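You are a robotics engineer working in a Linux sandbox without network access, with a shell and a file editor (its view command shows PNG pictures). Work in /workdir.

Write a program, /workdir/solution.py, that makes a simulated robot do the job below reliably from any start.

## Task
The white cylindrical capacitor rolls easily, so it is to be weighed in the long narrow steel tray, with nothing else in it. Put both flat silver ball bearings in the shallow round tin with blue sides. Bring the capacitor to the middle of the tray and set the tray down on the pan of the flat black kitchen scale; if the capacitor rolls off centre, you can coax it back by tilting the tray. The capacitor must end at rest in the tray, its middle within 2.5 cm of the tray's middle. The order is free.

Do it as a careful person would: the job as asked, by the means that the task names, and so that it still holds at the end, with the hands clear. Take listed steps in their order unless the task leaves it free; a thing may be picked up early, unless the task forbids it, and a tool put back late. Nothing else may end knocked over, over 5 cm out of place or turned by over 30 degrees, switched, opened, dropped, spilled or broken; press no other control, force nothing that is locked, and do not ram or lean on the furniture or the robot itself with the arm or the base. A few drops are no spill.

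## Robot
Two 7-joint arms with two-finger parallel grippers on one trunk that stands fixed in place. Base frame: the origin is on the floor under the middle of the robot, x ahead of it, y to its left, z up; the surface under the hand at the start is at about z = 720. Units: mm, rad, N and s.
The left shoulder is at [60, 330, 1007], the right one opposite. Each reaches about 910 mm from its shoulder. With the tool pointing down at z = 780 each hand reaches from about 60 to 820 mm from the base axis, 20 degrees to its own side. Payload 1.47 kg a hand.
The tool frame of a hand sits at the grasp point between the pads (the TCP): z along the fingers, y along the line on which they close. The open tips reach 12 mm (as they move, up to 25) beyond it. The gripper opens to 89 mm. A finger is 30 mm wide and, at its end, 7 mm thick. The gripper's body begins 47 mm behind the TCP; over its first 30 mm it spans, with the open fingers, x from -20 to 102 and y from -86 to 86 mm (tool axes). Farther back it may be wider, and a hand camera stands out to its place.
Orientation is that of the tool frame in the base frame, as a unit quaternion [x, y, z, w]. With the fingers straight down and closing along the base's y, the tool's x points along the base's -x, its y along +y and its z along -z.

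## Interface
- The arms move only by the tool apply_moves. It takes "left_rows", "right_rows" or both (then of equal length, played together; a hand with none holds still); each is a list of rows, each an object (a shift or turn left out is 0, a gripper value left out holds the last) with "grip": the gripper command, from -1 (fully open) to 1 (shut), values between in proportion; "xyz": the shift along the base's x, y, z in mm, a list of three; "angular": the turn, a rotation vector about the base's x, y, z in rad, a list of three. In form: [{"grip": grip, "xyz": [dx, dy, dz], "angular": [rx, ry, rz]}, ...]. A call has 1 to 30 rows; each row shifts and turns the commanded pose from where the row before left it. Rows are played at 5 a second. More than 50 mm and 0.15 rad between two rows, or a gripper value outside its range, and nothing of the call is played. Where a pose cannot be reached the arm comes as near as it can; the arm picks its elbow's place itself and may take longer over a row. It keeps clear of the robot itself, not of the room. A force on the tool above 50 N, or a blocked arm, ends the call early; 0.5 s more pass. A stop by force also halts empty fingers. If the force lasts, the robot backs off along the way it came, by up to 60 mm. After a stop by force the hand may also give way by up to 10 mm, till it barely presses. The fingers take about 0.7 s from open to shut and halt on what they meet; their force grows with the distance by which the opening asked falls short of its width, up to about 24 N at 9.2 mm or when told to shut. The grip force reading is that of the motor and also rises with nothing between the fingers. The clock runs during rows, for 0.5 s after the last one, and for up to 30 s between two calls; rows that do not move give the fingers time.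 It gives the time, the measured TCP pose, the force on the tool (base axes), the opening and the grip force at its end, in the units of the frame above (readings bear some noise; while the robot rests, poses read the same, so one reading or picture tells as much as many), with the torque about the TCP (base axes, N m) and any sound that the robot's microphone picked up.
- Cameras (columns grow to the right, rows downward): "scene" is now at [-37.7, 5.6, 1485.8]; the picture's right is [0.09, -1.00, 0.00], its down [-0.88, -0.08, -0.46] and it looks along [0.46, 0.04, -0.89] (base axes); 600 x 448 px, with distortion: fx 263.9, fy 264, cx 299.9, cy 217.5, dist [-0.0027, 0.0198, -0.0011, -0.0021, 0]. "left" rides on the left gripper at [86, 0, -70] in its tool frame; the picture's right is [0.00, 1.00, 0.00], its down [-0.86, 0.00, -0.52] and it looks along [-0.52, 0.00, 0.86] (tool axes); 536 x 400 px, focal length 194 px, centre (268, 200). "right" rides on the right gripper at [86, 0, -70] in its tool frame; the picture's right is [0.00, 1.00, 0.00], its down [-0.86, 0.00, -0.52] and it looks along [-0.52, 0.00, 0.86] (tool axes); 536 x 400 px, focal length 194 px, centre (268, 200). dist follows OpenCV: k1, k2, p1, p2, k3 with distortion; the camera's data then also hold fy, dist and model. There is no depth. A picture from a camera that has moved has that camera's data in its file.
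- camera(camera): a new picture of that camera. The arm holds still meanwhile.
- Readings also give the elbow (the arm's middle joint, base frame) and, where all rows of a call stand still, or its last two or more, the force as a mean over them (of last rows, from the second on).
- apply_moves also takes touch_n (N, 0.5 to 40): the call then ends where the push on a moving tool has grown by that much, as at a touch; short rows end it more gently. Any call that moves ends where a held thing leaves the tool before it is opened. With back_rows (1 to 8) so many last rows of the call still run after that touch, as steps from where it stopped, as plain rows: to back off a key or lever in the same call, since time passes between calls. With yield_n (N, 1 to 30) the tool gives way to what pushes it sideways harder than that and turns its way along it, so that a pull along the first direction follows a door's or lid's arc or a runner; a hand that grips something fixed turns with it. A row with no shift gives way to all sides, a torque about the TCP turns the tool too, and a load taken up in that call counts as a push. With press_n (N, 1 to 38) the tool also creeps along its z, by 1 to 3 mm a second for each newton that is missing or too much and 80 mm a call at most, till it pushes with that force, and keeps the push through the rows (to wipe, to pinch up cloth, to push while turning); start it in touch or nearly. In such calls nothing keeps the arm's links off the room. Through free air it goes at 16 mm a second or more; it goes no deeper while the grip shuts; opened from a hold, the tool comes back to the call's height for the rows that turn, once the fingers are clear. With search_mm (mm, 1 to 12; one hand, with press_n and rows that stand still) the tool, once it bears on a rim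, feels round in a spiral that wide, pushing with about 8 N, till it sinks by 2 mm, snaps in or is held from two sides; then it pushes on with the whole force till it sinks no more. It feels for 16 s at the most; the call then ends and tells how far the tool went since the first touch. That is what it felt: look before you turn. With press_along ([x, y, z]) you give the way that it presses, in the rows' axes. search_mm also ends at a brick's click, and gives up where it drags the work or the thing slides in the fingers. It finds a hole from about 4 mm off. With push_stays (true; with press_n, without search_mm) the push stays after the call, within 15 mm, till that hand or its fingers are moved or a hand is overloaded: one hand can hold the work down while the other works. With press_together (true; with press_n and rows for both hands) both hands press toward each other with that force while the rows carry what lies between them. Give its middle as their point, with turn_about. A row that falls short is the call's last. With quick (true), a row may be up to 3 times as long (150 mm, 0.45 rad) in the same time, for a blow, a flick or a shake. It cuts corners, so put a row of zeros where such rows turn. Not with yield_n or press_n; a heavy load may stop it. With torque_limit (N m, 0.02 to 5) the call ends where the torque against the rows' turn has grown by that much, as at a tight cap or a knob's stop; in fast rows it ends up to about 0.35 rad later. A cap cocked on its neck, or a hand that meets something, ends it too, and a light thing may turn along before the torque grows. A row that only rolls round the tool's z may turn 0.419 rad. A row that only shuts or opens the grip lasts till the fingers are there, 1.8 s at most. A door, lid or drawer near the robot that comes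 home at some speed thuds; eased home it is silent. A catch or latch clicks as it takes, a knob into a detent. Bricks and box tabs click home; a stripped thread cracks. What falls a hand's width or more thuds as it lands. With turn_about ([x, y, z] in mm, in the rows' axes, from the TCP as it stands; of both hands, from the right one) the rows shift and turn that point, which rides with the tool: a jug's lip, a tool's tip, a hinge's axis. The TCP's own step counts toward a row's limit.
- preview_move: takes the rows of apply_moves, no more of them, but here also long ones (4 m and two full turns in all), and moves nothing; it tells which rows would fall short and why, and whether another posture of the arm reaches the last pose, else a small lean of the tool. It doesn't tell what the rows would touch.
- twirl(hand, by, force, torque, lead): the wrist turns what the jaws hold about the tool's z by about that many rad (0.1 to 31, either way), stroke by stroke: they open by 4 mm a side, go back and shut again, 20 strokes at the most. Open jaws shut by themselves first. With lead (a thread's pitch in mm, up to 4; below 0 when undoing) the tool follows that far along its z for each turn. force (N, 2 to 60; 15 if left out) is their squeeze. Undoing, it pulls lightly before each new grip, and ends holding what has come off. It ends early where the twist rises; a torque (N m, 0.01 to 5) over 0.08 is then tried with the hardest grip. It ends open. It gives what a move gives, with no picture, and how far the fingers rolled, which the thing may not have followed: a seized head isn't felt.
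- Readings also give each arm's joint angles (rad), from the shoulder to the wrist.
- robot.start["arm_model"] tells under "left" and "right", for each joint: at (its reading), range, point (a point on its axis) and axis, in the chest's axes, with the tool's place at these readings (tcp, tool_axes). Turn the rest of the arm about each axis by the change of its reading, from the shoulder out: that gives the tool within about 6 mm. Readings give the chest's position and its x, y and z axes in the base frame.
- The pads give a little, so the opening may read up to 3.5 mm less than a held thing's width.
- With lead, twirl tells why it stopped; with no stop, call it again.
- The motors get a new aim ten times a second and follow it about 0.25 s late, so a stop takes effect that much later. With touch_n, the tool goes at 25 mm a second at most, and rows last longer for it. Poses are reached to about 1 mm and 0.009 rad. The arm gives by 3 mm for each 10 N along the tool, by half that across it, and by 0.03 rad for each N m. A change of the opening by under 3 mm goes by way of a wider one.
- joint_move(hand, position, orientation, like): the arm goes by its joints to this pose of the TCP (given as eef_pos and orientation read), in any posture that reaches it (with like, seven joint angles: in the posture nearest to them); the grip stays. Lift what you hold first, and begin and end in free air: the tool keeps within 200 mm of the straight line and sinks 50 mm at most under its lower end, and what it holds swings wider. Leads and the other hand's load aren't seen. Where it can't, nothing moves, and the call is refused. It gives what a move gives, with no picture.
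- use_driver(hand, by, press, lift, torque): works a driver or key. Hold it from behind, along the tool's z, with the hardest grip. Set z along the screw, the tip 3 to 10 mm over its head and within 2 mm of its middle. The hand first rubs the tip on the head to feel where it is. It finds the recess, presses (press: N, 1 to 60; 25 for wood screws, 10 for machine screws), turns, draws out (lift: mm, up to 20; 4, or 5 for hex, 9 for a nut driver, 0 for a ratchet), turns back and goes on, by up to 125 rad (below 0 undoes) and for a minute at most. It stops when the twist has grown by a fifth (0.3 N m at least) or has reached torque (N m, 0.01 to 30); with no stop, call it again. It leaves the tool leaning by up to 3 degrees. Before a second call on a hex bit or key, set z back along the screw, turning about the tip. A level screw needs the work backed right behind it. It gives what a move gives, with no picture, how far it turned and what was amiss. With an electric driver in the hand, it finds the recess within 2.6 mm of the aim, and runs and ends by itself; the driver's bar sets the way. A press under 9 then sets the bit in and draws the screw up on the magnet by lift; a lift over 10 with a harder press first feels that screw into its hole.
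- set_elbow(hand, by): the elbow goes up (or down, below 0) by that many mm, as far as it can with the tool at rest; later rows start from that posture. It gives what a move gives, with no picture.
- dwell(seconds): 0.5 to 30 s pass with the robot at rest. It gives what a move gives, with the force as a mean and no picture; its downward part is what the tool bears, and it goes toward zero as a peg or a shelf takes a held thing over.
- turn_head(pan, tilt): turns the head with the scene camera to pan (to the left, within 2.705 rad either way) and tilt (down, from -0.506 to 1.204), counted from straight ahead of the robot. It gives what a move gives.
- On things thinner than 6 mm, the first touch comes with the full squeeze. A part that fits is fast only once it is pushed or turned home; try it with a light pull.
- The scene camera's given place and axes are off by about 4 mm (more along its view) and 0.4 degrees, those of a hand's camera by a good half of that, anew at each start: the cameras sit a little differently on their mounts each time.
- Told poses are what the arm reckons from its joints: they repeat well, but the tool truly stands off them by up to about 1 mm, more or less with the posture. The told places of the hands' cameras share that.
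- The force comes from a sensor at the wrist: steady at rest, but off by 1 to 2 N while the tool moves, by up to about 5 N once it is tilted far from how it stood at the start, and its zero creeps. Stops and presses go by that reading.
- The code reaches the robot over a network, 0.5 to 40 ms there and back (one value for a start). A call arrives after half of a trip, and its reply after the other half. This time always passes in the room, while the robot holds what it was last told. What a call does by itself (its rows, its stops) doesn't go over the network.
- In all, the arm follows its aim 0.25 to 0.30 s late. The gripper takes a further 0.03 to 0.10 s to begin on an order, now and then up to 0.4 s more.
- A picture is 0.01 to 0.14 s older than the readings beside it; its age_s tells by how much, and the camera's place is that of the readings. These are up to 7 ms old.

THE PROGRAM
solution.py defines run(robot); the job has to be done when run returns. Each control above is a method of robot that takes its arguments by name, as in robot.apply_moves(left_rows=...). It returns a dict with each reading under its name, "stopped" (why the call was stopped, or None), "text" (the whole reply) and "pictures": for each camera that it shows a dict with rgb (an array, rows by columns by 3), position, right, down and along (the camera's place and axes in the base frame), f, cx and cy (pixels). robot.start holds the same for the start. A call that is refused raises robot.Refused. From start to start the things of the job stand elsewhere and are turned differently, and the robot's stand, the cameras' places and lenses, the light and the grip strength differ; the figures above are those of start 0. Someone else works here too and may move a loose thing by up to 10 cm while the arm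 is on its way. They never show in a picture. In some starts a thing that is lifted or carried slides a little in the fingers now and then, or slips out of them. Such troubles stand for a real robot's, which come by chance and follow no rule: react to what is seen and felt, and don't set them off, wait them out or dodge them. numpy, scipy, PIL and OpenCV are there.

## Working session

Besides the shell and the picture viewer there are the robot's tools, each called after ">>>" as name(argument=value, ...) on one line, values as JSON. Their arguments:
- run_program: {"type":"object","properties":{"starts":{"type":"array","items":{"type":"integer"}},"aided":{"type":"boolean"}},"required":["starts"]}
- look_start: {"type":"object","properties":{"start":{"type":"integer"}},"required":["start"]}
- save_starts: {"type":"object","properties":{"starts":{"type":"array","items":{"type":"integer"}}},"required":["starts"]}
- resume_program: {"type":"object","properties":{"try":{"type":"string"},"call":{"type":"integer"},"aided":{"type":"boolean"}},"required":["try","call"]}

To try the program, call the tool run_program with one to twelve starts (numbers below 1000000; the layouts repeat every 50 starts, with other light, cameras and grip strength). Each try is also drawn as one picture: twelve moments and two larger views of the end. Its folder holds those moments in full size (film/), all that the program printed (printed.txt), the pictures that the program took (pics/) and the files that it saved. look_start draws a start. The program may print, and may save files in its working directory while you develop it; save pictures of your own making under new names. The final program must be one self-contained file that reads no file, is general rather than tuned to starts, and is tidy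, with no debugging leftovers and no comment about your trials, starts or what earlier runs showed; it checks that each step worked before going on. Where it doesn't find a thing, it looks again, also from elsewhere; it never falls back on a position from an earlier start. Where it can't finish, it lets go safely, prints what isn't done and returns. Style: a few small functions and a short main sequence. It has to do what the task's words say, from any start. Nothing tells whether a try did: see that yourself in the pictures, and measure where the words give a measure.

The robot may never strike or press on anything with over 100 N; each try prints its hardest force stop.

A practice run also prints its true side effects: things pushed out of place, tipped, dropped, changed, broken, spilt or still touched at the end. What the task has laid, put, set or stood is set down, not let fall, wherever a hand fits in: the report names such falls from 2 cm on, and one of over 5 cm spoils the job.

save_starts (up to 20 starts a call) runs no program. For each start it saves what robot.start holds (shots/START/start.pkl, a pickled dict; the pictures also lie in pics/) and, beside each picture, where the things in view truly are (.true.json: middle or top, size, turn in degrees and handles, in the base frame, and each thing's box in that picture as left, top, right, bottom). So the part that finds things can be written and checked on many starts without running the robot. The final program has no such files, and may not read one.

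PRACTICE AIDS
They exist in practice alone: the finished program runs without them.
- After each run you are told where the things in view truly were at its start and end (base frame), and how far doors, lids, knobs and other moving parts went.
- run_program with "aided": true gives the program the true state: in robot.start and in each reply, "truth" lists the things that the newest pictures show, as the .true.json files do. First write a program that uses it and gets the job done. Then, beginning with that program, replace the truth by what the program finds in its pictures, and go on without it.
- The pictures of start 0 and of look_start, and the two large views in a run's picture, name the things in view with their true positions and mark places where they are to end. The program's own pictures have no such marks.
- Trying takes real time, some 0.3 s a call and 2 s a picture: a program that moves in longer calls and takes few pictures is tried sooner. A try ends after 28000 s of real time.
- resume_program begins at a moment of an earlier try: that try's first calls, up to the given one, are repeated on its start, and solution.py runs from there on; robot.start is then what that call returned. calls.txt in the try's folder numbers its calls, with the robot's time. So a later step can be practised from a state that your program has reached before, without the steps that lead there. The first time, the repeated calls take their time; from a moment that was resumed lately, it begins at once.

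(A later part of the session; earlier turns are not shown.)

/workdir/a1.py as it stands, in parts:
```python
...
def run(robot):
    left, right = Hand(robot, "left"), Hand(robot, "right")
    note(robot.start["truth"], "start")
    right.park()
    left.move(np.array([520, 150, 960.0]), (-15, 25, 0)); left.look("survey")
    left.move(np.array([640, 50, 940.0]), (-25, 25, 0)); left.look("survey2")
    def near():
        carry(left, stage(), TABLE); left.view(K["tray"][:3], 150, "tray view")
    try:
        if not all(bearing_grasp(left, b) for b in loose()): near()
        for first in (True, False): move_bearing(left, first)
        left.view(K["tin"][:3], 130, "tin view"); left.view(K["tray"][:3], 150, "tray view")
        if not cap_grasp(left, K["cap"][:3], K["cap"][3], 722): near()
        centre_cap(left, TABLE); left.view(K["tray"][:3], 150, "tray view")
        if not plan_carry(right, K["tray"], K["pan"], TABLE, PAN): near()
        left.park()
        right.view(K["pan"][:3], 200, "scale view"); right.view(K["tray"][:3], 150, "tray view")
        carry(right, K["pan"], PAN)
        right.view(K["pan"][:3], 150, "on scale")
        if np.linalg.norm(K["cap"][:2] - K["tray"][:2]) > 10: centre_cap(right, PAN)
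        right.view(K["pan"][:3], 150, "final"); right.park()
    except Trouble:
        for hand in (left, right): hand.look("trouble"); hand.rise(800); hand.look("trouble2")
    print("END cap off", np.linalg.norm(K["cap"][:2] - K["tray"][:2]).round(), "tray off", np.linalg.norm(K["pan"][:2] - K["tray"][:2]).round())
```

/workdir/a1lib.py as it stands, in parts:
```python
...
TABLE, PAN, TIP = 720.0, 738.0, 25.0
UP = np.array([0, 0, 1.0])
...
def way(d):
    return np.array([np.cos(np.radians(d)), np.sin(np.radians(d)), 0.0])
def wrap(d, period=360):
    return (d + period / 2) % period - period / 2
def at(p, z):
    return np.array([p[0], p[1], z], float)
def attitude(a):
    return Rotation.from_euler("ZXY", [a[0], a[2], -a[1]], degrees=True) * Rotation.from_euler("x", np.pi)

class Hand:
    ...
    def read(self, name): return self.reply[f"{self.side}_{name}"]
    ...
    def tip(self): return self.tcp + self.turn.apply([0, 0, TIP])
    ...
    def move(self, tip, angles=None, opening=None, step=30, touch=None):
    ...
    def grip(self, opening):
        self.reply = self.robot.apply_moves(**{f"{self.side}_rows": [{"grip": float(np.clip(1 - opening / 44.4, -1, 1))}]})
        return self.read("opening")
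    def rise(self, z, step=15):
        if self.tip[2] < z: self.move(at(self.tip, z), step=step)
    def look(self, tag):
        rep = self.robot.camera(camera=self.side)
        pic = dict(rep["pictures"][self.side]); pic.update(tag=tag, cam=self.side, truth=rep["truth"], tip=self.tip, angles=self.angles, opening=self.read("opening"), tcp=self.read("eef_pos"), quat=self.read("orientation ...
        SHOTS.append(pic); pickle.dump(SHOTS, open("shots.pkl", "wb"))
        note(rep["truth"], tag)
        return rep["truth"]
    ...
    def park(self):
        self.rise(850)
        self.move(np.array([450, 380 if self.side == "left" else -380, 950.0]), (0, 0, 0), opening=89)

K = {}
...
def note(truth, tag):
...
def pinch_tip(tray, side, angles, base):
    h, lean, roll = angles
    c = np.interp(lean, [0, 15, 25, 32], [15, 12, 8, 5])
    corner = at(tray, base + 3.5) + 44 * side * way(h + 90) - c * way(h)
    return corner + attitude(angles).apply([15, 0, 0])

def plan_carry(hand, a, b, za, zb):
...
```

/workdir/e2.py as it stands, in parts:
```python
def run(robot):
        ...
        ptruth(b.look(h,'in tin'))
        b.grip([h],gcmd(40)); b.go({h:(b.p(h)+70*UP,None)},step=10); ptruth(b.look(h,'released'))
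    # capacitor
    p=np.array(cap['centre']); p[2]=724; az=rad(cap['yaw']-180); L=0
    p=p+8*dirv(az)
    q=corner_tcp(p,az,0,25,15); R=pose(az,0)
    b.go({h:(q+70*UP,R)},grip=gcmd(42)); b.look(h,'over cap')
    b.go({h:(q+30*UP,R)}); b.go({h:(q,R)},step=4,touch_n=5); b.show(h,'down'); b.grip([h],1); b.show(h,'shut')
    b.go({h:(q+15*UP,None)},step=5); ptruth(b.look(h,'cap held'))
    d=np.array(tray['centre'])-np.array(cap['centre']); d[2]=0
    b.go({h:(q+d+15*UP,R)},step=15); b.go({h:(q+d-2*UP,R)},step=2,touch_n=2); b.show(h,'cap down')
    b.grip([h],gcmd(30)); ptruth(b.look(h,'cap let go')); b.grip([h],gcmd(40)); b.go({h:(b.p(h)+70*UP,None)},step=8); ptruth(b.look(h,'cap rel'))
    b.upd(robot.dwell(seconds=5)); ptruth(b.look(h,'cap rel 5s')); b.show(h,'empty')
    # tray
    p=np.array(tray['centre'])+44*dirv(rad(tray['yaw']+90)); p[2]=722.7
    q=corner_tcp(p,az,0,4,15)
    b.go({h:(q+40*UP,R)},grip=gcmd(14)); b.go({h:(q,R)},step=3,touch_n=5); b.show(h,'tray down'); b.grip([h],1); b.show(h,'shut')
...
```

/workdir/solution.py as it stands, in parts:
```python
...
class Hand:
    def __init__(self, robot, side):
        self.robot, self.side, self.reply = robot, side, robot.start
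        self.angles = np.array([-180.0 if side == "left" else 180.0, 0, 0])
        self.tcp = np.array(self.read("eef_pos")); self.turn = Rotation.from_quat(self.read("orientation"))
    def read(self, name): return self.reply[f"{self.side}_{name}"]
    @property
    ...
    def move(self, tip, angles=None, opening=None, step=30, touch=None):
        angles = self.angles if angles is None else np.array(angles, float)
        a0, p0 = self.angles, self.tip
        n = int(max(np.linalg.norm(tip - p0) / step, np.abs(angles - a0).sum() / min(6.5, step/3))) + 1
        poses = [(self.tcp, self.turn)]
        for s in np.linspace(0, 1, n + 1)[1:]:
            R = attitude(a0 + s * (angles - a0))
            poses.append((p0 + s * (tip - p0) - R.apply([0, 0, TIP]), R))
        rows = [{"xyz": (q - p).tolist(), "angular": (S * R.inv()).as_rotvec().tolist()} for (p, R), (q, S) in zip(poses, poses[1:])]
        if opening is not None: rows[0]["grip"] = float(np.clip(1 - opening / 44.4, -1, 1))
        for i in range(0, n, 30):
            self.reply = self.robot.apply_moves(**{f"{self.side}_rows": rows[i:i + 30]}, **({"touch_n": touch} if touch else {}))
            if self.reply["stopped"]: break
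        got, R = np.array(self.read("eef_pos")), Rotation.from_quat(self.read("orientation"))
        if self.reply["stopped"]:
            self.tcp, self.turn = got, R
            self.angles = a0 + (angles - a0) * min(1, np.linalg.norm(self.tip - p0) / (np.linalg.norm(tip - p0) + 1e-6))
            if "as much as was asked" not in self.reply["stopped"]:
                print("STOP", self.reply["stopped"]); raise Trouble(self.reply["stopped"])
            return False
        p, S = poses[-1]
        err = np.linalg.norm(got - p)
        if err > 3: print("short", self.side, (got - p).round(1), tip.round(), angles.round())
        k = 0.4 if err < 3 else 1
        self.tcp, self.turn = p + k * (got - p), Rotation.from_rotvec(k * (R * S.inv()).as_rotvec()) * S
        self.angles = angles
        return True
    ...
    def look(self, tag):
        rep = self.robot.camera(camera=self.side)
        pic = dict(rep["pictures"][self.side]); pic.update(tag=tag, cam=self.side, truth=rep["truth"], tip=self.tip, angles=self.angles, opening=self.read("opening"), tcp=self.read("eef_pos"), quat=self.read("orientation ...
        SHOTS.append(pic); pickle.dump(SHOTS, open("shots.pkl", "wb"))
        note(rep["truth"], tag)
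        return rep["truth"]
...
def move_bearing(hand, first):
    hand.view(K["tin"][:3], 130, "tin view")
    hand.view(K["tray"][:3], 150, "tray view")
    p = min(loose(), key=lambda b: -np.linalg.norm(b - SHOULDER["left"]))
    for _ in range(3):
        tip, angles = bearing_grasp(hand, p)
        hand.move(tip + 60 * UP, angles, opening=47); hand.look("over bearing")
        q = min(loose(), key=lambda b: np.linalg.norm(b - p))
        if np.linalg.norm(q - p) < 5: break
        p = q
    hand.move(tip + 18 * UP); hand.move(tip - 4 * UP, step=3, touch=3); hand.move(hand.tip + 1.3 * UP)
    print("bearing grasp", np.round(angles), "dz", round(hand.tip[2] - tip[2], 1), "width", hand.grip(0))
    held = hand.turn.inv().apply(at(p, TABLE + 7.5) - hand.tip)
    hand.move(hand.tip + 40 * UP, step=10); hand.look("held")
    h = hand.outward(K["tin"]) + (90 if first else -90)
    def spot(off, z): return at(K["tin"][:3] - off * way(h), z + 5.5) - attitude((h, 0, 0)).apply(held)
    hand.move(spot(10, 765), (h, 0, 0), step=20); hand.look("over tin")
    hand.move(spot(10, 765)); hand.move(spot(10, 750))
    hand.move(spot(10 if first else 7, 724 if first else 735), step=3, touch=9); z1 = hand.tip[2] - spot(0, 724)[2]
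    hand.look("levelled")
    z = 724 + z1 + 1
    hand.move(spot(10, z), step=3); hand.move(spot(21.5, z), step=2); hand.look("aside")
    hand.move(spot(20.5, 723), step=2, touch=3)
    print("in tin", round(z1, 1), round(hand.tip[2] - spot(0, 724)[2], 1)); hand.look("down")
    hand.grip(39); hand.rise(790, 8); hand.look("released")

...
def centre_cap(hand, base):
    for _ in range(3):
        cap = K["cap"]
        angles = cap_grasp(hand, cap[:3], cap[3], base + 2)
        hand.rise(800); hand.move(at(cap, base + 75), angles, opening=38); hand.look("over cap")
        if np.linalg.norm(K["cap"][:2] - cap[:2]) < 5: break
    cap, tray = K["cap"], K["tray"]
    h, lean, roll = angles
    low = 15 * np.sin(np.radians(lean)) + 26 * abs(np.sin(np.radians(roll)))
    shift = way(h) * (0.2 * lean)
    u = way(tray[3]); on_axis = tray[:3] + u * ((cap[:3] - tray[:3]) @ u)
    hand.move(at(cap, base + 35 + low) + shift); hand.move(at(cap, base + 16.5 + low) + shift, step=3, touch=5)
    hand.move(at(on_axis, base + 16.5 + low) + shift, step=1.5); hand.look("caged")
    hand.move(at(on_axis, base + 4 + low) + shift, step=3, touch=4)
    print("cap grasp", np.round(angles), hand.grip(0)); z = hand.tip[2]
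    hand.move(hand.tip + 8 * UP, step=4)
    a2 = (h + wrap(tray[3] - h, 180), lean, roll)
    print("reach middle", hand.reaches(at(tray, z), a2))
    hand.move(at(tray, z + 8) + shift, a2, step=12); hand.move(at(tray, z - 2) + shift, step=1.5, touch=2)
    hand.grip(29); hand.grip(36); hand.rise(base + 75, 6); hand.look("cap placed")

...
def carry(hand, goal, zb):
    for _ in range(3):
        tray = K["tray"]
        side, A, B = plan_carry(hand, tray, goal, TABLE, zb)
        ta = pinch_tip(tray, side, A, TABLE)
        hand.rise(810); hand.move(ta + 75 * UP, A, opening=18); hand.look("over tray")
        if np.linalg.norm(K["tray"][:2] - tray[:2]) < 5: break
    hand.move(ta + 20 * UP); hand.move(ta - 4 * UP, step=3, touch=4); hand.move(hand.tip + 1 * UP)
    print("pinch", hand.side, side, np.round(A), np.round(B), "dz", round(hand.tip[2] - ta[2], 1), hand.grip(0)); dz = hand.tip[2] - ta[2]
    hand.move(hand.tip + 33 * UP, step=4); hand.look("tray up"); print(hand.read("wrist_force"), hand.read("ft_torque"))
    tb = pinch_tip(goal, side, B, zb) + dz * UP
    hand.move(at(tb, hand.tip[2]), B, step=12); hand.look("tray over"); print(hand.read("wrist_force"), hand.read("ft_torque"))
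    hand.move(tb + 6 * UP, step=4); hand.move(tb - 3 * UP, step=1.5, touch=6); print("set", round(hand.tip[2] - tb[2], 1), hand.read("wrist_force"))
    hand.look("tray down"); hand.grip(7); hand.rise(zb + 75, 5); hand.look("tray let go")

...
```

View /workdir/v/a.png

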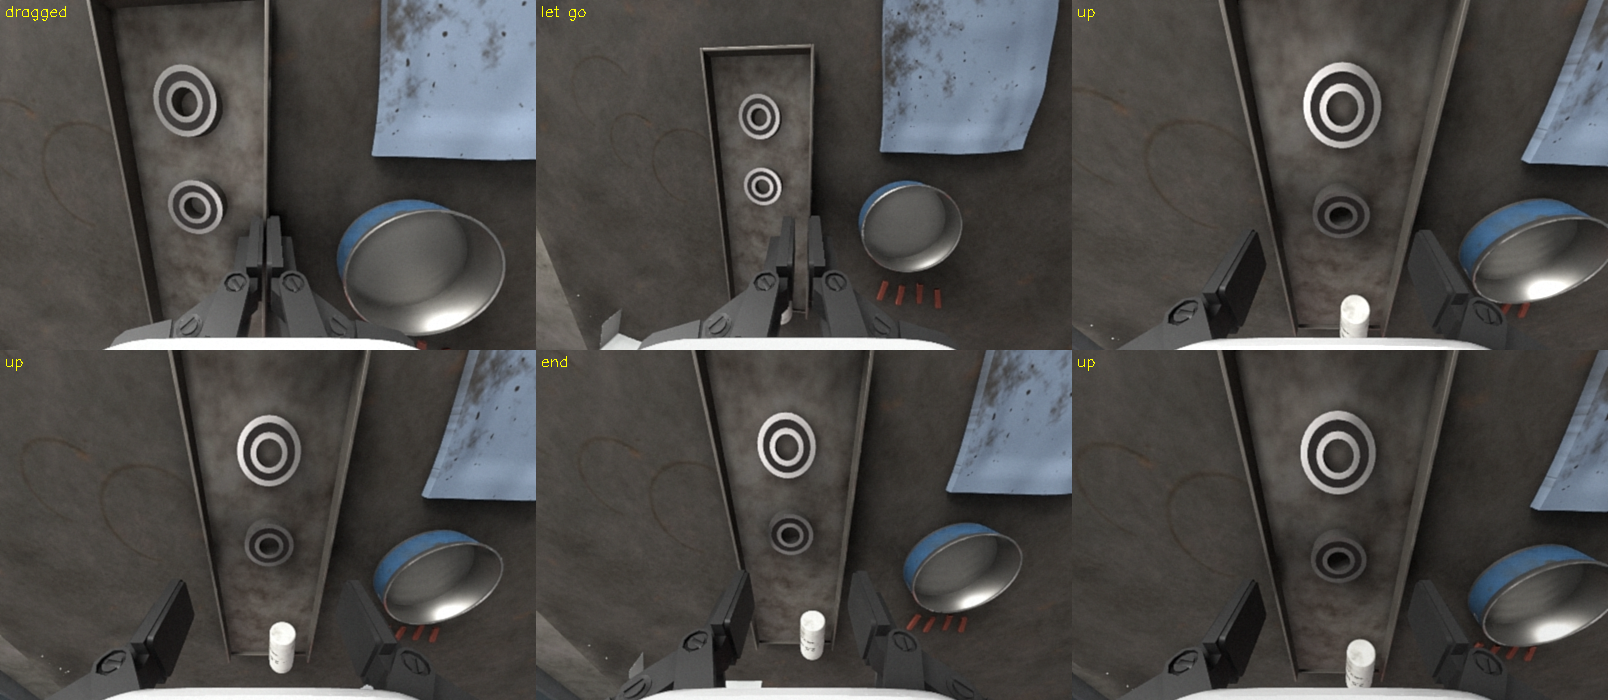

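```bash
cd /workdir; cat > e7.py <<'E'
def drag(hand, goal):
    tray = K["tray"]
    side, A, B = plan_carry(hand, tray, goal, TABLE, TABLE)
    A = (A[0], A[1], A[2]); ta = pinch_tip(tray, side, A, TABLE)
    hand.rise(810); hand.move(ta + 75 * UP, A, opening=18)
    hand.move(ta + 20 * UP); hand.move(ta - 4 * UP, step=3, touch=4); hand.move(hand.tip + 1 * UP)
    hand.grip(0)
    tb = pinch_tip(goal, side, B, TABLE)
    hand.move(at(tb, hand.tip[2] + 1), B, step=8)
    hand.grip(8); hand.rise(790, 5); hand.look("let go")
def depth(o): return np.interp(o,[0,18,31,45,67,89],[24.8,25.3,24.9,23.7,19.5,12.4])
def run(robot):
    left, right = Hand(robot, "left"), Hand(robot, "right")
    note(robot.start["truth"], "start")
    hand=left; right.park()
    left.move(np.array([640, 50, 900.0]), (-25, 25, 0))
    drag(left, np.array([675, 120, 0, 90.]))
    for lean,o0,o1,F in [(0,66,89,4),(15,66,89,4),(25,66,89,4),(0,50,89,4),(15,50,89,4),(0,89,0,10),(15,89,0,10),(25,89,0,10)]:
      try:
        tray=K["tray"]; A=(wrap(tray[3]+180),lean,0)
        r=np.radians(lean); z=attitude(A).apply([0,0,1])
        ta=at(tray,722+15*np.sin(r))+way(A[0])*(6*np.sin(r)+5)+z*(25-depth(o0))
        hand.move(ta + 40 * UP, A, opening=o0)
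        hand.move(ta + 18 * UP); hand.move(ta - 2 * UP, step=2, touch=F); dz=hand.tip[2]-ta[2]; f=hand.read("wrist_force"); hand.move(hand.tip + 0.3 * UP)
        hand.look("down")
        print("try", lean,o0,o1, "tips above floor", round(dz, 1), f, hand.read("opening"), hand.grip(o1), hand.read("finger_force"), hand.read("wrist_force")); t=hand.tip
        hand.look("gripped")
        for dz in (20,):
            hand.move(t+dz*UP,step=4); print(dz,hand.read("wrist_force"), hand.read("ft_torque"),hand.read("opening"),hand.read("finger_force")); hand.look("up")
        hand.move(t+4*UP,step=4); hand.move(t,step=2,touch=6)
      except Trouble: pass
      try:
        hand.grip(o0); hand.rise(770); hand.look("end")
      except Trouble: hand.rise(770); hand.look("end")
E
cat a1lib.py e7.py > solution.py
```

```text
(no output)
```

>>> run_program(starts=[5], aided=true)

```text
start 5: the program ran to its end; ended at 144 s after 123 calls; force stops 0; side effects: none; picture: runs/010_start5/film.png
truly, at the start (base frame, mm): ball bearing middle [805.0, 68.0, 727.0], turned 147.0 degrees; shallow liner tin middle [557.0, 104.0, 731.0], turned -136.0 degrees; ball bearing middle [855.0, 35.0, 727.0], turned 147.0 degrees; new fan capacitor middle [698.0, 126.0, 734.0], turned 147.0 degrees; steel iron tray top [788.0, 78.0, 722.0], turned 147.0 degrees; steel iron tray middle [788.0, 78.0, 727.0], turned 147.0 degrees; kitchen scale pan top [702.0, -220.0, 738.0], turned 90.0 degrees; steel varnish cup middle [535.0, -180.0, 751.0], turned 90.0 degrees; open varnish tin middle [535.0, -290.0, 763.0], turned 90.0 degrees; kitchen scale middle [720.0, -220.0, 729.0], turned 90.0 degrees; wiping rag middle [534.0, -27.0, 723.0], its own corners [[595.0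, -90.0, 723.0], [584.0, 38.0, 723.0], [476.0, 35.0, 724.0], [487.0, -93.0, 723.0]], 100% lying open; kitchen scale tare button middle [806.0, -165.0, 739.0], slid to -0.0 (shut 0.0, open 2.0); fan rotor middle [320.0, 219.0, 743.0], turned 90.0 degrees; fibre slot wedge middle [508.0, 189.0, 721.0], turned 104.0 degrees; fibre slot wedge middle [527.0, 185.0, 721.0], turned 96.0 degrees; fibre slot wedge middle [546.0, 189.0, 721.0], turned 88.0 degrees
truly, at the end (base frame, mm): ball bearing middle [735.0, 104.0, 727.0], turned 91.0 degrees; shallow liner tin middle [557.0, 104.0, 731.0], turned -136.0 degrees; ball bearing middle [748.0, 42.0, 727.0], turned 89.0 degrees; new fan capacitor middle [496.0, 332.0, 733.0], turned -104.0 degrees; steel iron tray top [750.0, 125.0, 722.0], turned 88.0 degrees; steel iron tray middle [750.0, 125.0, 727.0], turned 88.0 degrees; kitchen scale pan top [702.0, -220.0, 738.0], turned 90.0 degrees; fibre slot wedge middle [565.0, 185.0, 721.0], turned 80.0 degrees; fibre slot wedge middle [546.0, 189.0, 721.0], turned 88.0 degrees; fibre slot wedge middle [527.0, 185.0, 721.0], turned 96.0 degrees; fibre slot wedge middle [508.0, 189.0, 721.0], turned 104.0 degrees; insulation film strip middle [852.0, 305.0, 732.0], its own corners [[899.0, 249.0, 720.0], [752.0, 322.0, 720.0], [752.0, 322.0, 744.0], [899.0, 249.0, 744.0]], 15% lying open; wiping rag middle [534.0, -27.0, 723.0], its own corners [[595.0, -90.0, 723.0], [584.0, 38.0, 723.0], [476.0, 35.0, 724.0], [487.0, -93.0, 723.0]], 100% lying open; open varnish tin middle [535.0, -290.0, 763.0], turned 90.0 degrees; insulation film square middle [546.0, 320.0, 720.0], its own corners [[550.0, 304.0, 720.0], [562.0, 324.0, 720.0], [541.0, 336.0, 720.0], [530.0, 316.0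, 720.0]], 100% lying open; paint brush middle [320.0, -400.0, 728.0], turned -180.0 degrees
truly, parts that move: kitchen scale tare button slides from 0 (shut) to 2 (open) mm: -0 at the start, -0 to -0 on the way, -0 at the end
d {'cap': [659, 222, 735, 91, 23]}
20 [0.1, 0.0, 0.0] [0.01, 0.02, 0.0] 88.8 0.1
   end {'b': [[681, 100, 727, 0], [682, 40, 727, 0]], 'cap': [662, 221, 735, 91, 40], 'tray': [681, 120, 727, 90, 0]}
try 15 66 89 tips above floor 2.0 [0.1, 0.3, 0.7] 66.0 89.2 0.1 [0.1, 0.0, -2.1]
   gripped {'b': [[681, 102, 727, 0], [681, 42, 727, 0]], 'cap': [662, 223, 735, 90, 42], 'tray': [681, 122, 727, 90, 0]}
20 [-0.1, -0.1, 0.0] [0.02, -0.01, 0.01] 88.8 0.0
try 25 66 89 tips above floor 1.1 [0.2, 0.1, 0.6] 66.0 89.6 0.1 [-0.5, -0.5, -0.4]
   gripped {'b': [[681, 105, 727, 0], [681, 45, 727, 0]], 'cap': [662, 226, 735, 90, 45], 'tray': [681, 125, 727, 90, 0]}
20 [-0.1, 0.2, 0.0] [-0.02, -0.01, 0.0] 88.8 0.0
STOP stopped in row 3 (left hand): the held thing left the tool; the commanded pose is now the measured one
   end {'b': [[687, 109, 727, 0], [684, 49, 727, 0]], 'cap': [658, 291, 735, -104, 29], 'tray': [686, 133, 727, 89, 0]}
   down {'cap': [496, 332, 733, -104, 74]}
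try 0 50 89 tips above floor 1.1 [0.2, 0.2, 0.8] 50.0 89.2 0.5 [0.8, 0.2, 1.7]
20 [0.4, 0.0, 0.1] [0.02, 0.05, 0.01] 88.8 0.0
   end {'b': [[682, 110, 727, 0], [679, 50, 727, 0]], 'tray': [680, 133, 727, 89, 0]}
try 15 50 89 tips above floor 1.1 [0.2, 0.2, 0.7] 50.0 89.2 0.1 [1.1, 0.1, 2.1]
   gripped {'b': [[681, 112, 727, 0], [677, 52, 727, 0]], 'tray': [679, 135, 727, 89, 0]}
20 [0.4, 0.3, -0.2] [-0.04, 0.06, -0.02] 88.8 0.1
   end {'b': [[663, 110, 727, 0], [661, 50, 727, 0]], 'tray': [659, 133, 727, 91, 0]}
try 0 89 0 tips above floor 12.2 [-0.3, 0.3, 0.6] 88.8 0.0 15.6 [0.3, -0.8, 14.6]
   gripped {'b': [[682, 109, 727, 0], [707, 48, 727, 0]], 'tray': [705, 132, 727, 91, 0]}
20 [0.2, 0.3, 0.1] [-0.02, 0.04, 0.0] 0.0 15.2
short left [ 1.3 -0.3  8.3] [659. 127. 726.] [-89.   0.   0.]
   end {'b': [[691, 110, 727, 0], [707, 48, 727, 0]]}
try 15 89 0 tips above floor 11.4 [-0.6, 0.4, 0.9] 89.6 89.6 20.5 [0.4, 1.6, 2.6]
20 [0.3, 0.1, -4.6] [-0.07, 0.05, 0.0] 89.2 20.8
   up {'b': [[692, 110, 742, 8], [708, 50, 734, 8]], 'tray': [705, 132, 745, 91, 8]}
   end {'b': [[691, 110, 727, 0], [707, 49, 727, 0]], 'tray': [705, 132, 727, 91, 0]}
try 25 89 0 tips above floor 11.6 [-0.4, 0.5, 1.6] 89.6 89.6 20.8 [0.9, -0.1, 0.5]
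20 [0.2, 0.7, -4.8] [-0.09, 0.03, 0.0] 88.8 19.9
   up {'b': [[691, 112, 743, 8], [707, 51, 734, 8]], 'tray': [705, 134, 746, 90, 8]}
short left [ -1.5   2.4 -10.9] [707. 117. 770.] [-89.  25.   0.]
   end {'b': [[735, 104, 727, 0], [748, 42, 727, 0]], 'tray': [750, 125, 727, 88, 0]}
```

```bash
cd /workdir; cut -c1-170 $(ls -d runs/* | tail -1)/printed.txt | tail -n +2
```

```text
   let go {'b': [[675, 101, 727, 0], [674, 41, 727, 0]], 'cap': [661, 222, 735, 90, 27], 'tray': [675, 121, 727, 90, 0]}
try 0 66 89 tips above floor 5.0 [-0.3, 0.1, 1.1] 66.0 88.8 0.3 [0.3, 0.0, 0.3]
   gripped {'cap': [659, 222, 735, 91, 23]}
20 [0.1, 0.0, 0.0] [0.01, 0.02, 0.0] 88.8 0.1
   end {'b': [[681, 100, 727, 0], [682, 40, 727, 0]], 'cap': [662, 221, 735, 91, 40], 'tray': [681, 120, 727, 90, 0]}
try 15 66 89 tips above floor 2.0 [0.1, 0.3, 0.7] 66.0 89.2 0.1 [0.1, 0.0, -2.1]
   gripped {'b': [[681, 102, 727, 0], [681, 42, 727, 0]], 'cap': [662, 223, 735, 90, 42], 'tray': [681, 122, 727, 90, 0]}
20 [-0.1, -0.1, 0.0] [0.02, -0.01, 0.01] 88.8 0.0
try 25 66 89 tips above floor 1.1 [0.2, 0.1, 0.6] 66.0 89.6 0.1 [-0.5, -0.5, -0.4]
   gripped {'b': [[681, 105, 727, 0], [681, 45, 727, 0]], 'cap': [662, 226, 735, 90, 45], 'tray': [681, 125, 727, 90, 0]}
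20 [-0.1, 0.2, 0.0] [-0.02, -0.01, 0.0] 88.8 0.0
STOP stopped in row 3 (left hand): the held thing left the tool; the commanded pose is now the measured one
   end {'b': [[687, 109, 727, 0], [684, 49, 727, 0]], 'cap': [658, 291, 735, -104, 29], 'tray': [686, 133, 727, 89, 0]}
   down {'cap': [496, 332, 733, -104, 74]}
try 0 50 89 tips above floor 1.1 [0.2, 0.2, 0.8] 50.0 89.2 0.5 [0.8, 0.2, 1.7]
20 [0.4, 0.0, 0.1] [0.02, 0.05, 0.01] 88.8 0.0
   end {'b': [[682, 110, 727, 0], [679, 50, 727, 0]], 'tray': [680, 133, 727, 89, 0]}
try 15 50 89 tips above floor 1.1 [0.2, 0.2, 0.7] 50.0 89.2 0.1 [1.1, 0.1, 2.1]
   gripped {'b': [[681, 112, 727, 0], [677, 52, 727, 0]], 'tray': [679, 135, 727, 89, 0]}
20 [0.4, 0.3, -0.2] [-0.04, 0.06, -0.02] 88.8 0.1
   end {'b': [[663, 110, 727, 0], [661, 50, 727, 0]], 'tray': [659, 133, 727, 91, 0]}
try 0 89 0 tips above floor 12.2 [-0.3, 0.3, 0.6] 88.8 0.0 15.6 [0.3, -0.8, 14.6]
   gripped {'b': [[682, 109, 727, 0], [707, 48, 727, 0]], 'tray': [705, 132, 727, 91, 0]}
20 [0.2, 0.3, 0.1] [-0.02, 0.04, 0.0] 0.0 15.2
short left [ 1.3 -0.3  8.3] [659. 127. 726.] [-89.   0.   0.]
   end {'b': [[691, 110, 727, 0], [707, 48, 727, 0]]}
try 15 89 0 tips above floor 11.4 [-0.6, 0.4, 0.9] 89.6 89.6 20.5 [0.4, 1.6, 2.6]
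20 [0.3, 0.1, -4.6] [-0.07, 0.05, 0.0] 89.2 20.8
   up {'b': [[692, 110, 742, 8], [708, 50, 734, 8]], 'tray': [705, 132, 745, 91, 8]}
   end {'b': [[691, 110, 727, 0], [707, 49, 727, 0]], 'tray': [705, 132, 727, 91, 0]}
try 25 89 0 tips above floor 11.6 [-0.4, 0.5, 1.6] 89.6 89.6 20.8 [0.9, -0.1, 0.5]
20 [0.2, 0.7, -4.8] [-0.09, 0.03, 0.0] 88.8 19.9
   up {'b': [[691, 112, 743, 8], [707, 51, 734, 8]], 'tray': [705, 134, 746, 90, 8]}
short left [ -1.5   2.4 -10.9] [707. 117. 770.] [-89.  25.   0.]
   end {'b': [[735, 104, 727, 0], [748, 42, 727, 0]], 'tray': [750, 125, 727, 88, 0]}
```

```bash
cd /workdir; cat > a2.py <<'E'
import itertools, pickle
import numpy as np
from scipy.spatial.transform import Rotation

TABLE, PAN, TIP = 720.0, 738.0, 25.0
UP = np.array([0, 0, 1.0])
SHOULDER = {"left": np.array([60, 330, 1007.0]), "right": np.array([60, -330, 1007.0])}
SHOTS = []
class Trouble(Exception): pass

def way(d):
    return np.array([np.cos(np.radians(d)), np.sin(np.radians(d)), 0.0])
def wrap(d, period=360):
    return (d + period / 2) % period - period / 2
def at(p, z):
    return np.array([p[0], p[1], z], float)
def gap(a, b):
    return np.hypot(a[0] - b[0], a[1] - b[1])
def attitude(a):
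    return Rotation.from_euler("ZXY", [a[0], a[2], -a[1]], degrees=True) * Rotation.from_euler("x", np.pi)

def play(paths, opening=None, touch=None):
    rows = {f"{hand.side}_rows": hand.rows(path, opening) for hand, path in paths.items()}
    robot, count = next(iter(paths)).robot, len(next(iter(paths.values())))
    for i in range(0, count, 30):
        reply = robot.apply_moves(**{k: v[i:i + 30] for k, v in rows.items()}, **({"touch_n": touch} if touch else {}))
        if reply["stopped"]: break
    for hand, path in paths.items(): hand.settle(reply, path)
    if reply["stopped"] and "as much as was asked" not in reply["stopped"]:
        raise Trouble(reply["stopped"])
    return bool(reply["stopped"])

class Hand:
    def __init__(self, robot, side):
        self.robot, self.side, self.reply = robot, side, robot.start
        self.angles = np.array([-180.0 if side == "left" else 180.0, 0, 0])
        self.tcp = np.array(self.read("eef_pos")); self.turn = Rotation.from_quat(self.read("orientation"))
    def read(self, name): return self.reply[f"{self.side}_{name}"]
    @property
    def tip(self): return self.tcp + self.turn.apply([0, 0, TIP])
    def outward(self, p):
        d = p[:2] - SHOULDER[self.side][:2]
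        return np.degrees(np.arctan2(d[1], d[0]))
    def reaches(self, tip, angles):
        z = attitude(angles).apply([0, 0, 1])
        v = tip - (247 + TIP) * z - SHOULDER[self.side]
        return np.hypot(np.linalg.norm(np.cross(v, z)) - 76, v @ z) < 634 and abs(angles[0] - self.outward(tip)) < 140
    def rows(self, path, opening):
        poses = [(self.tcp, self.turn)] + [(tip - attitude(a).apply([0, 0, TIP]), attitude(a)) for tip, a in path]
        rows = [{"xyz": (q - p).tolist(), "angular": (S * R.inv()).as_rotvec().tolist()} for (p, R), (q, S) in zip(poses, poses[1:])]
        if opening is not None: rows[0]["grip"] = float(np.clip(1 - opening / 44.4, -1, 1))
        return rows
    def settle(self, reply, path):
        self.reply = reply
        got, R = np.array(self.read("eef_pos")), Rotation.from_quat(self.read("orientation"))
        S = attitude(path[-1][1]); p = path[-1][0] - S.apply([0, 0, TIP])
        err = np.linalg.norm(got - p)
        if err > 3 and not reply["stopped"]: print("short", self.side, (got - p).round(1), path[-1][0].round(), np.round(path[-1][1]))
        k = 1 if reply["stopped"] or err > 3 else 0.4
        self.tcp, self.turn = p + k * (got - p), Rotation.from_rotvec(k * (R * S.inv()).as_rotvec()) * S
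        self.angles = np.array(min((a for _, a in path[::-1]), key=lambda a: (attitude(a) * R.inv()).magnitude()) if reply["stopped"] else path[-1][1], float)
    def move(self, tip, angles=None, opening=None, step=30, touch=None):
        angles = self.angles if angles is None else np.array(angles, float)
        n = int(max(np.linalg.norm(tip - self.tip) / step, np.abs(angles - self.angles).sum() / min(6.5, step / 3))) + 1
        return play({self: list(zip(np.linspace(self.tip, tip, n + 1), np.linspace(self.angles, angles, n + 1)))[1:]}, opening, touch)
    def grip(self, opening):
        grip([self], opening)
        return self.read("opening")
    def rise(self, z, step=15):
        if self.tip[2] < z: self.move(at(self.tip, z), step=step)
    def look(self, tag):
        rep = self.robot.camera(camera=self.side)
        pic = dict(rep["pictures"][self.side]); pic.update(tag=tag, cam=self.side, truth=rep["truth"], tip=self.tip, angles=self.angles, opening=self.read("opening"), tcp=self.read("eef_pos"), quat=self.read("orientation"))
        SHOTS.append(pic)
        note(rep["truth"], tag)
    def view(self, p, height, tag, heading=None):
        h = self.outward(p) if heading is None else heading
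        for back in range(20, 300, 20):
            tip = at(p[:3] - back * way(self.outward(p)), TABLE + height)
            if self.reaches(tip, (h, 25, 0)): break
        self.rise(800); self.move(tip, (h, 25, 0), opening=89)
        return self.look(tag)
    def park(self):
        self.rise(850)
        self.move(np.array([450, 380 if self.side == "left" else -380, 950.0]), (0, 0, 0), opening=89)

def grip(hands, opening):
    reply = hands[0].robot.apply_moves(**{f"{h.side}_rows": [{"grip": float(np.clip(1 - opening / 44.4, -1, 1))}] for h in hands})
    for hand in hands: hand.reply = reply

K = {}; P = {}
NAMES = {"shallow liner tin": "tin", "new fan capacitor": "cap", "steel iron tray": "tray", "kitchen scale pan": "pan"}
def note(truth, tag):
    new = {}
    for t in truth:
        if t["name"] == "ball bearing": new.setdefault("b", []).append(np.array(t["centre"] + [t["tilt"]]))
        elif t["name"] in NAMES and ("centre" in t or t["name"].endswith("pan")):
            new[NAMES[t["name"]]] = np.array(t.get("centre", t.get("top")) + [t["yaw"], t.get("tilt", 0)])
    ch = {k: np.array(v).astype(int).tolist() for k, v in new.items() if k not in P or np.shape(v) != np.shape(P[k]) or np.abs(np.array(v) - np.array(P[k])).max() > 2}
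    if ch: print("  ", tag, str(ch).replace(" ", ""))
    P.update({k: new[k] for k in ch}); K.update(new)

def bearing_grasp(hand, p):
    h = hand.outward(p)
    for lean in range(0, 31, 3):
        r = np.radians(lean)
        tip = at(p, TABLE + 3.5 + 15 * np.sin(r)) + way(h) * (15 * np.cos(r) - 8 / np.cos(r) + 5.5 * np.tan(r))
        if hand.reaches(tip, (h, lean, 0)) and hand.reaches(tip + 70 * UP, (h, lean, 0)): return tip, (h, lean, 0)

def loose():
    return [b[:3] for b in K["b"] if gap(b, K["tin"]) > 30]

def move_bearing(hand):
    p = min(loose(), key=lambda b: -gap(b, SHOULDER["left"]))
    for _ in range(3):
        tip, angles = bearing_grasp(hand, p)
        hand.move(tip + 50 * UP, angles, opening=47); hand.look("over bearing")
        q = min(loose(), key=lambda b: gap(b, p))
        if gap(q, p) < 5: break
        p = q
    hand.move(tip + 18 * UP); hand.move(tip - 4 * UP, step=3, touch=3); hand.move(hand.tip + 1.3 * UP)
    print("bearing grasp", np.round(angles), "dz", round(hand.tip[2] - tip[2], 1), "width", hand.grip(0), hand.read("finger_force"))
    if hand.read("opening") < 30: raise Trouble("missed the bearing")
    held = at(p, TABLE + 7.5) - hand.tip
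    hand.move(hand.tip + 30 * UP, step=10); hand.look("held")
    others = [b for b in K["b"] if gap(b, K["tin"]) < 30]
    out = hand.outward(K["tin"])
    h = out + (wrap(np.degrees(np.arctan2(*(others[0][:2] - K["tin"][:2])[::-1])) - out) if others else 80)
    A = (h, angles[1], 0)
    held = Rotation.from_euler("z", h - angles[0], degrees=True).apply(held)
    def spot(off, z): return at(K["tin"][:3] - off * way(h), z + 5.5) - held
    for _ in range(3):
        tin = K["tin"]
        hand.move(spot(11, 755), A, step=20); hand.look("over tin")
        if gap(tin, K["tin"]) < 5: break
    hand.move(spot(11, 748)); hand.move(spot(11, 722), step=2, touch=2.5); z = hand.tip[2] - spot(0, 724)[2]
    hand.move(hand.tip + 0.5 * UP)
    print("in tin", round(z, 1)); hand.look("down")
    hand.grip(39.5); hand.rise(775, 8); hand.look("released")
    nudge(hand, h + 180, 728.5 if z < 6 else 737.5)

def nudge(hand, toward, z):
    out = hand.outward(K["tin"]); h = out + wrap(toward + 90 - out, 180)
    tin = K["tin"][:3]
    hand.move(at(tin - 17 * way(toward), 770), (h, 0, 0), opening=0); hand.look("before nudge")
    hand.move(at(tin - 17 * way(toward), z), step=4, touch=3); print("nudge dz", round(hand.tip[2] - z, 1))
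    hand.move(at(tin - 4 * way(toward), z), step=2); hand.look("pushed"); hand.move(at(tin - 9 * way(toward), z + 2), step=3); hand.rise(780, 8)
    hand.view(tin, 110, "tin view")

def cap_grasp(hand, p, yaw, z):
    opts = []
    for h, lean, roll in itertools.product([wrap(yaw), wrap(yaw + 180)], range(0, 26, 5), range(-12, 13, 4)):
        tip = at(p, z + 5 + 15 * np.sin(np.radians(lean)) / 2)
        if hand.reaches(tip, (h, lean, roll)) and hand.reaches(tip + 60 * UP, (h, lean, roll)):
            opts.append((lean + 1.5 * abs(roll) + abs(wrap(h - hand.outward(p))) / 30, (h, lean, roll)))
    return [a for _, a in sorted(opts)]

def cap_plan(hand, base):
    cap, tray = K["cap"], K["tray"]
    ends = cap_grasp(hand, tray[:3], tray[3], base + 2)
    for a in cap_grasp(hand, cap[:3], cap[3], base + 2):
        b = (a[0] + wrap(tray[3] - a[0], 180), a[1], a[2])
        if any(abs(e[0] - b[0]) < 1 and e[1:] == b[1:] for e in ends): return a, b

def centre_cap(hand, base):
    for _ in range(3):
        cap = K["cap"]
        angles, a2 = cap_plan(hand, base)
        hand.rise(800); hand.move(at(cap, base + 70), angles, opening=38); hand.look("over cap")
        if gap(K["cap"], cap) < 5: break
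    cap, tray = K["cap"], K["tray"]
    h, lean, roll = angles
    low = 15 * np.sin(np.radians(lean)) + 26 * abs(np.sin(np.radians(roll)))
    shift = way(h) * (0.2 * lean)
    u = way(tray[3]); on_axis = tray[:3] + u * ((cap[:3] - tray[:3]) @ u)
    hand.move(at(cap, base + 35 + low) + shift); hand.move(at(cap, base + 16.5 + low) + shift, step=3, touch=5)
    hand.move(at(on_axis, base + 16.5 + low) + shift, step=1.5); hand.look("caged")
    hand.move(at(on_axis, base + 4 + low) + shift, step=3, touch=4)
    print("cap grasp", hand.side, np.round(angles), hand.grip(0)); z = hand.tip[2]
    if hand.read("opening") < 20: raise Trouble("missed the capacitor")
    hand.move(hand.tip + 6 * UP, step=4)
    shift = way(a2[0]) * (0.2 * lean)
    hand.move(at(tray, z + 6) + shift, a2, step=12); hand.look("cap held"); hand.move(at(tray, z - 2) + shift, step=1.5, touch=2)
    hand.grip(29); hand.grip(36); hand.rise(base + 75, 6); hand.look("cap placed")

def place(pinch, pose):
    local, a = pinch
    return pose[:3] + Rotation.from_euler("z", pose[3], degrees=True).apply(local), np.array([a[0] + pose[3], a[1], a[2]])

def plan_pinch(hand, spots, poses, rolls):
    opts = []
    for (x, y, normal, cost), flip, lean, roll in itertools.product(spots, (90, -90), range(0, 31, 5), rolls):
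        a = (wrap(normal + flip + poses[0][3]) - poses[0][3], lean, np.sign(flip) * roll)
        c = np.interp(lean, [0, 15, 25, 32], [15, 12, 8, 5])
        pinch = (np.array([x, y, 3.5]) - c * way(a[0]) + attitude(a).apply([15, 0, 0]), a)
        ends = [place(pinch, p) for p in poses]
        if all(hand.reaches(t + dz * UP, A) for t, A in ends for dz in (0, 60)) and gap(ends[0][0], K["tin"]) > 66 and gap(ends[0][0], K["cap"]) > 40:
            opts.append((cost + lean + 2 * roll + max(gap(t, SHOULDER[hand.side]) for t, _ in ends) / 10 + abs(ends[0][1][0] - hand.outward(ends[0][0])) / 30, len(opts), pinch))
    return min(opts)[2] if opts else None

def tray_pose(): return np.array([*K["tray"][:2], TABLE, K["tray"][3]])
def pan_pose(): return np.array([*K["pan"][:2], PAN, K["tray"][3] + wrap(K["pan"][3] - K["tray"][3], 180)])
def stage_pose(): return np.array([max(K["pan"][0] + 10, K["tin"][0] + 100), K["pan"][1] + 290, TABLE, pan_pose()[3]])

def plan_carry(left, right):
    poses = [tray_pose(), pan_pose()]
    plan = {left: plan_pinch(left, [(x, 44 * s, 90 * s, -x / 5) for x in (70, 90, 105) for s in (1, -1)], poses, (0, 3)),
            right: plan_pinch(right, [(-129, y, 180, abs(y + 12) / 2) for y in (-12, 0, 12)], poses, (0, 3))}
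    return plan if all(plan.values()) else None

def plan_slide(hand):
    pinch = plan_pinch(hand, [(x, 44 * s, 90 * s, abs(x) / 5) for x in (-50, 0, 50) for s in (1, -1)], [tray_pose(), stage_pose()], (0, 3, 6, 9))
    return pinch and {hand: pinch}

def take_tray(planner):
    for _ in range(3):
        pose, plan = tray_pose(), planner()
        if not plan: raise Trouble("tray out of reach")
        for hand, pinch in plan.items():
            tip, angles = place(pinch, pose)
            hand.rise(800); hand.move(tip + 60 * UP, angles, opening=16); hand.look("over tray")
        if gap(K["tray"], pose) < 5: break
    for hand, pinch in plan.items():
        tip, angles = place(pinch, pose)
        hand.move(tip + 18 * UP); hand.move(tip - 4 * UP, step=3, touch=4); hand.move(hand.tip + 0.8 * UP)
        dz = hand.tip[2] - tip[2]; plan[hand] = (pinch[0] + dz * UP, pinch[1])
        print("pinch", hand.side, np.round(pinch[0]), np.round(angles), "dz", round(dz, 1))
    grip(list(plan), 0)
    print("widths", [(h.read("opening"), h.read("finger_force"), h.read("wrist_force")) for h in plan])
    if any(not 1 < h.read("opening") < 6 for h in plan): raise Trouble("missed the wall")
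    return plan, pose

def shift_tray(plan, a, b, step, touch=None):
    n = int(max(np.linalg.norm((b - a)[:3]), 2.5 * abs(b[3] - a[3])) / step) + 3
    s = (1 - np.cos(np.linspace(0, np.pi, int(1.5 * n) + 1)[1:])) / 2 if not touch else np.linspace(0, 1, n + 1)[1:]
    stopped = play({hand: [place(pinch, a + k * (b - a)) for k in s] for hand, pinch in plan.items()}, touch=touch)
    print("tray", [(h.read("opening"), h.read("wrist_force"), h.read("ft_torque")) for h in plan])
    return stopped

def let_go(plan, pose):
    grip(list(plan), 9)
    play({hand: [(hand.tip + dz * UP, hand.angles) for dz in (3, 8, 15, 25, 40, 60)] for hand in plan})

def slide_tray(hand):
    plan, pose = take_tray(lambda: plan_slide(hand))
    shift_tray(plan, pose, stage_pose(), 10); hand.look("slid")
    let_go(plan, pose); hand.view(K["tray"][:3], 150, "tray view")

def carry_tray(left, right):
    plan, pose = take_tray(lambda: plan_carry(left, right))
    goal = pan_pose(); z = np.array([0, 0, 1, 0])
    shift_tray(plan, pose, pose + 28 * z, 5); left.look("tray up")
    shift_tray(plan, pose + 28 * z, goal + 10 * z, 14); left.look("tray over"); right.look("tray over")
    shift_tray(plan, goal + 10 * z, goal - 3 * z, 1.5, touch=5); left.look("tray down")
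    let_go(plan, goal); left.look("let go")

def job(left, right):
    for _ in range(4):
        left.view(K["tin"][:3], 130, "tin view"); left.view(K["tray"][:3], 150, "tray view")
        if not loose(): break
        if not all(bearing_grasp(left, b) for b in loose()): slide_tray(left)
        move_bearing(left)
    if gap(K["tray"], K["pan"]) > 20:
        if not cap_plan(left, TABLE) or not plan_carry(left, right): slide_tray(left)
        if gap(K["cap"], K["tray"]) > 30: centre_cap(left, TABLE); left.view(K["tray"][:3], 150, "tray view")
        carry_tray(left, right)
    left.park()
    right.view(K["pan"][:3], 150, "on scale")
    if gap(K["cap"], K["tray"]) > 10: centre_cap(right, PAN)
    right.view(K["pan"][:3], 150, "final"); right.park()

def run(robot):
    left, right = Hand(robot, "left"), Hand(robot, "right")
    note(robot.start["truth"], "start")
    right.move(np.array([620, -230, 960.0]), (10, 25, 0)); right.look("survey scale"); right.view(K["pan"][:3], 170, "scale view"); right.park()
    left.move(np.array([520, 150, 960.0]), (-15, 25, 0)); left.look("survey")
    left.move(np.array([660, 80, 960.0]), (-20, 25, 0)); left.look("survey2")
    try:
        for _ in range(3):
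            try:
                job(left, right); break
            except Trouble as e:
                print("TROUBLE", e)
                for hand in (left, right):
                    if hand.tip[2] < 830:
                        hand.look("trouble")
                        if hand.read("opening") > 1: hand.move(at(hand.tip, 722), step=3, touch=4)
                for hand in (left, right):
                    if hand.tip[2] < 830: hand.grip(hand.read("opening") + 7)
                for hand in (left, right):
                    if hand.tip[2] < 830: hand.rise(800, 8); hand.look("trouble2")
                right.park()
    finally:
        pickle.dump(SHOTS, open("shots.pkl", "wb"))
    print(" " * 1500)
    print("END cap off", gap(K["cap"], K["tray"]).round(), "tray off", gap(K["pan"], K["tray"]).round())
E
cp a2.py solution.py
```

```text
(no output)
```

>>> run_program(starts=[5], aided=true)

```text
start 5: the program ran to its end; ended at 190 s after 137 calls; force stops 0; side effects: none; picture: runs/011_start5/film.png
truly, at the start (base frame, mm): ball bearing middle [805.0, 68.0, 727.0], turned 147.0 degrees; shallow liner tin middle [557.0, 104.0, 731.0], turned -136.0 degrees; ball bearing middle [855.0, 35.0, 727.0], turned 147.0 degrees; new fan capacitor middle [698.0, 126.0, 734.0], turned 147.0 degrees; steel iron tray top [788.0, 78.0, 722.0], turned 147.0 degrees; steel iron tray middle [788.0, 78.0, 727.0], turned 147.0 degrees; kitchen scale pan top [702.0, -220.0, 738.0], turned 90.0 degrees; steel varnish cup middle [535.0, -180.0, 751.0], turned 90.0 degrees; open varnish tin middle [535.0, -290.0, 763.0], turned 90.0 degrees; kitchen scale middle [720.0, -220.0, 729.0], turned 90.0 degrees; wiping rag middle [534.0, -27.0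, 723.0], its own corners [[595.0, -90.0, 723.0], [584.0, 38.0, 723.0], [476.0, 35.0, 724.0], [487.0, -93.0, 723.0]], 100% lying open; kitchen scale tare button middle [806.0, -165.0, 739.0], slid to -0.0 (shut 0.0, open 2.0); fan rotor middle [320.0, 219.0, 743.0], turned 90.0 degrees; fibre slot wedge middle [508.0, 189.0, 721.0], turned 104.0 degrees; fibre slot wedge middle [527.0, 185.0, 721.0], turned 96.0 degrees; fibre slot wedge middle [546.0, 189.0, 721.0], turned 88.0 degrees
truly, at the end (base frame, mm): ball bearing middle [567.0, 119.0, 729.0], turned -6.0 degrees; shallow liner tin middle [557.0, 104.0, 731.0], turned -136.0 degrees; ball bearing middle [547.0, 88.0, 729.0], turned 177.0 degrees; new fan capacitor middle [702.0, -220.0, 753.0], turned 91.0 degrees; steel iron tray top [704.0, -220.0, 740.0], turned 90.0 degrees; steel iron tray middle [704.0, -220.0, 745.0], turned 90.0 degrees; kitchen scale pan top [702.0, -220.0, 738.0], turned 90.0 degrees; open varnish tin middle [535.0, -290.0, 763.0], turned 90.0 degrees; insulation film square middle [507.0, 364.0, 720.0], its own corners [[523.0, 363.0, 720.0], [509.0, 381.0, 720.0], [490.0, 366.0, 720.0], [504.0, 348.0, 720.0]], 100% lying open; insulation film square middle [507.0, 400.0, 720.0], its own corners [[523.0, 403.0, 720.0], [504.0, 417.0, 720.0], [491.0, 397.0, 720.0], [509.0, 384.0, 720.0]], 100% lying open; insulation film square middle [507.0, 328.0, 720.0], its own corners [[522.0, 322.0, 720.0], [514.0, 343.0, 720.0], [492.0, 335.0, 720.0], [500.0, 313.0, 720.0]], 100% lying open; insulation film square middle [545.0, 392.0, 720.0], its own corners [[558.0, 382.0, 720.0], [556.0, 405.0, 720.0], [532.0, 403.0, 720.0], [534.0, 380.0, 720.0]], 100% lying open; insulation film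 square middle [545.0, 356.0, 720.0], its own corners [[554.0, 342.0, 720.0], [559.0, 365.0, 720.0], [536.0, 370.0, 720.0], [531.0, 348.0, 720.0]], 100% lying open; insulation film square middle [545.0, 320.0, 720.0], its own corners [[550.0, 304.0, 720.0], [561.0, 324.0, 720.0], [540.0, 336.0, 720.0], [529.0, 316.0, 720.0]], 100% lying open; paint brush middle [320.0, -400.0, 728.0], turned -180.0 degrees; steel varnish cup middle [535.0, -180.0, 751.0], turned 90.0 degrees
truly, parts that move: kitchen scale tare button slides from 0 (shut) to 2 (open) mm: -0 at the start, -0 to -0 on the way, -0 at the end; vice jaw slides from 0 (shut) to 80 (open) mm: 0 at the start, 0 to 0 on the way, 0 at the end
4,115,741,2],[547,88,729,0]]}
   released {'b':[[565,114,735,21],[547,88,729,0]]}
nudge dz 0.1
   pushed {'b':[[567,119,729,0],[547,88,729,0]]}
   caged {'cap':[705,172,734,91,15]}
cap grasp left [-89.   0.   0.] 24.0
   cap held {'cap':[713,70,740,91,15]}
   cap placed {'cap':[713,71,734,91,15]}
pinch left [103.  44.   7.] [-89.  15.   0.] dz 0.4
pinch right [-129.  -13.    5.] [1. 5. 0.] dz -0.3
widths [(2.0, 17.7, [0.1, 0.9, 0.2]), (2.0, 18.1, [0.9, -0.6, 0.8])]
tray [(2.0, [-0.8, -0.2, -2.6], [0.01, 0.04, -0.09]), (2.0, [0.6, 0.3, -1.4], [0.07, 0.04, -0.19])]
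   tray up {'cap':[712,71,762,91,11],'tray':[712,71,755,91,0]}
tray [(2.0, [-2.0, 0.7, -3.2], [0.2, 0.07, -0.17]), (2.0, [2.4, 0.1, -0.7], [-0.04, 0.14, -0.42])]
   tray over {'cap':[699,-220,762,90,1],'tray':[701,-220,754,90,0]}
tray [(2.0, [-0.8, 0.6, -1.8], [-0.11, 0.08, -0.02]), (2.0, [1.2, 0.6, -0.8], [-0.03, -0.01, -0.26])]
   tray down {'cap':[700,-220,753,90,3],'tray':[702,-220,745,90,0]}
                                                                                                                                                                                                                                                                                                                                                                                                                                                                                                                                                                                                                                                                                                                                                                                                                                                                                                                                                                                                                                                                                                                                                                                                                                                                                                                                                                                                                                                                                                                                                            
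END cap off 2.0 tray off 2.0
```

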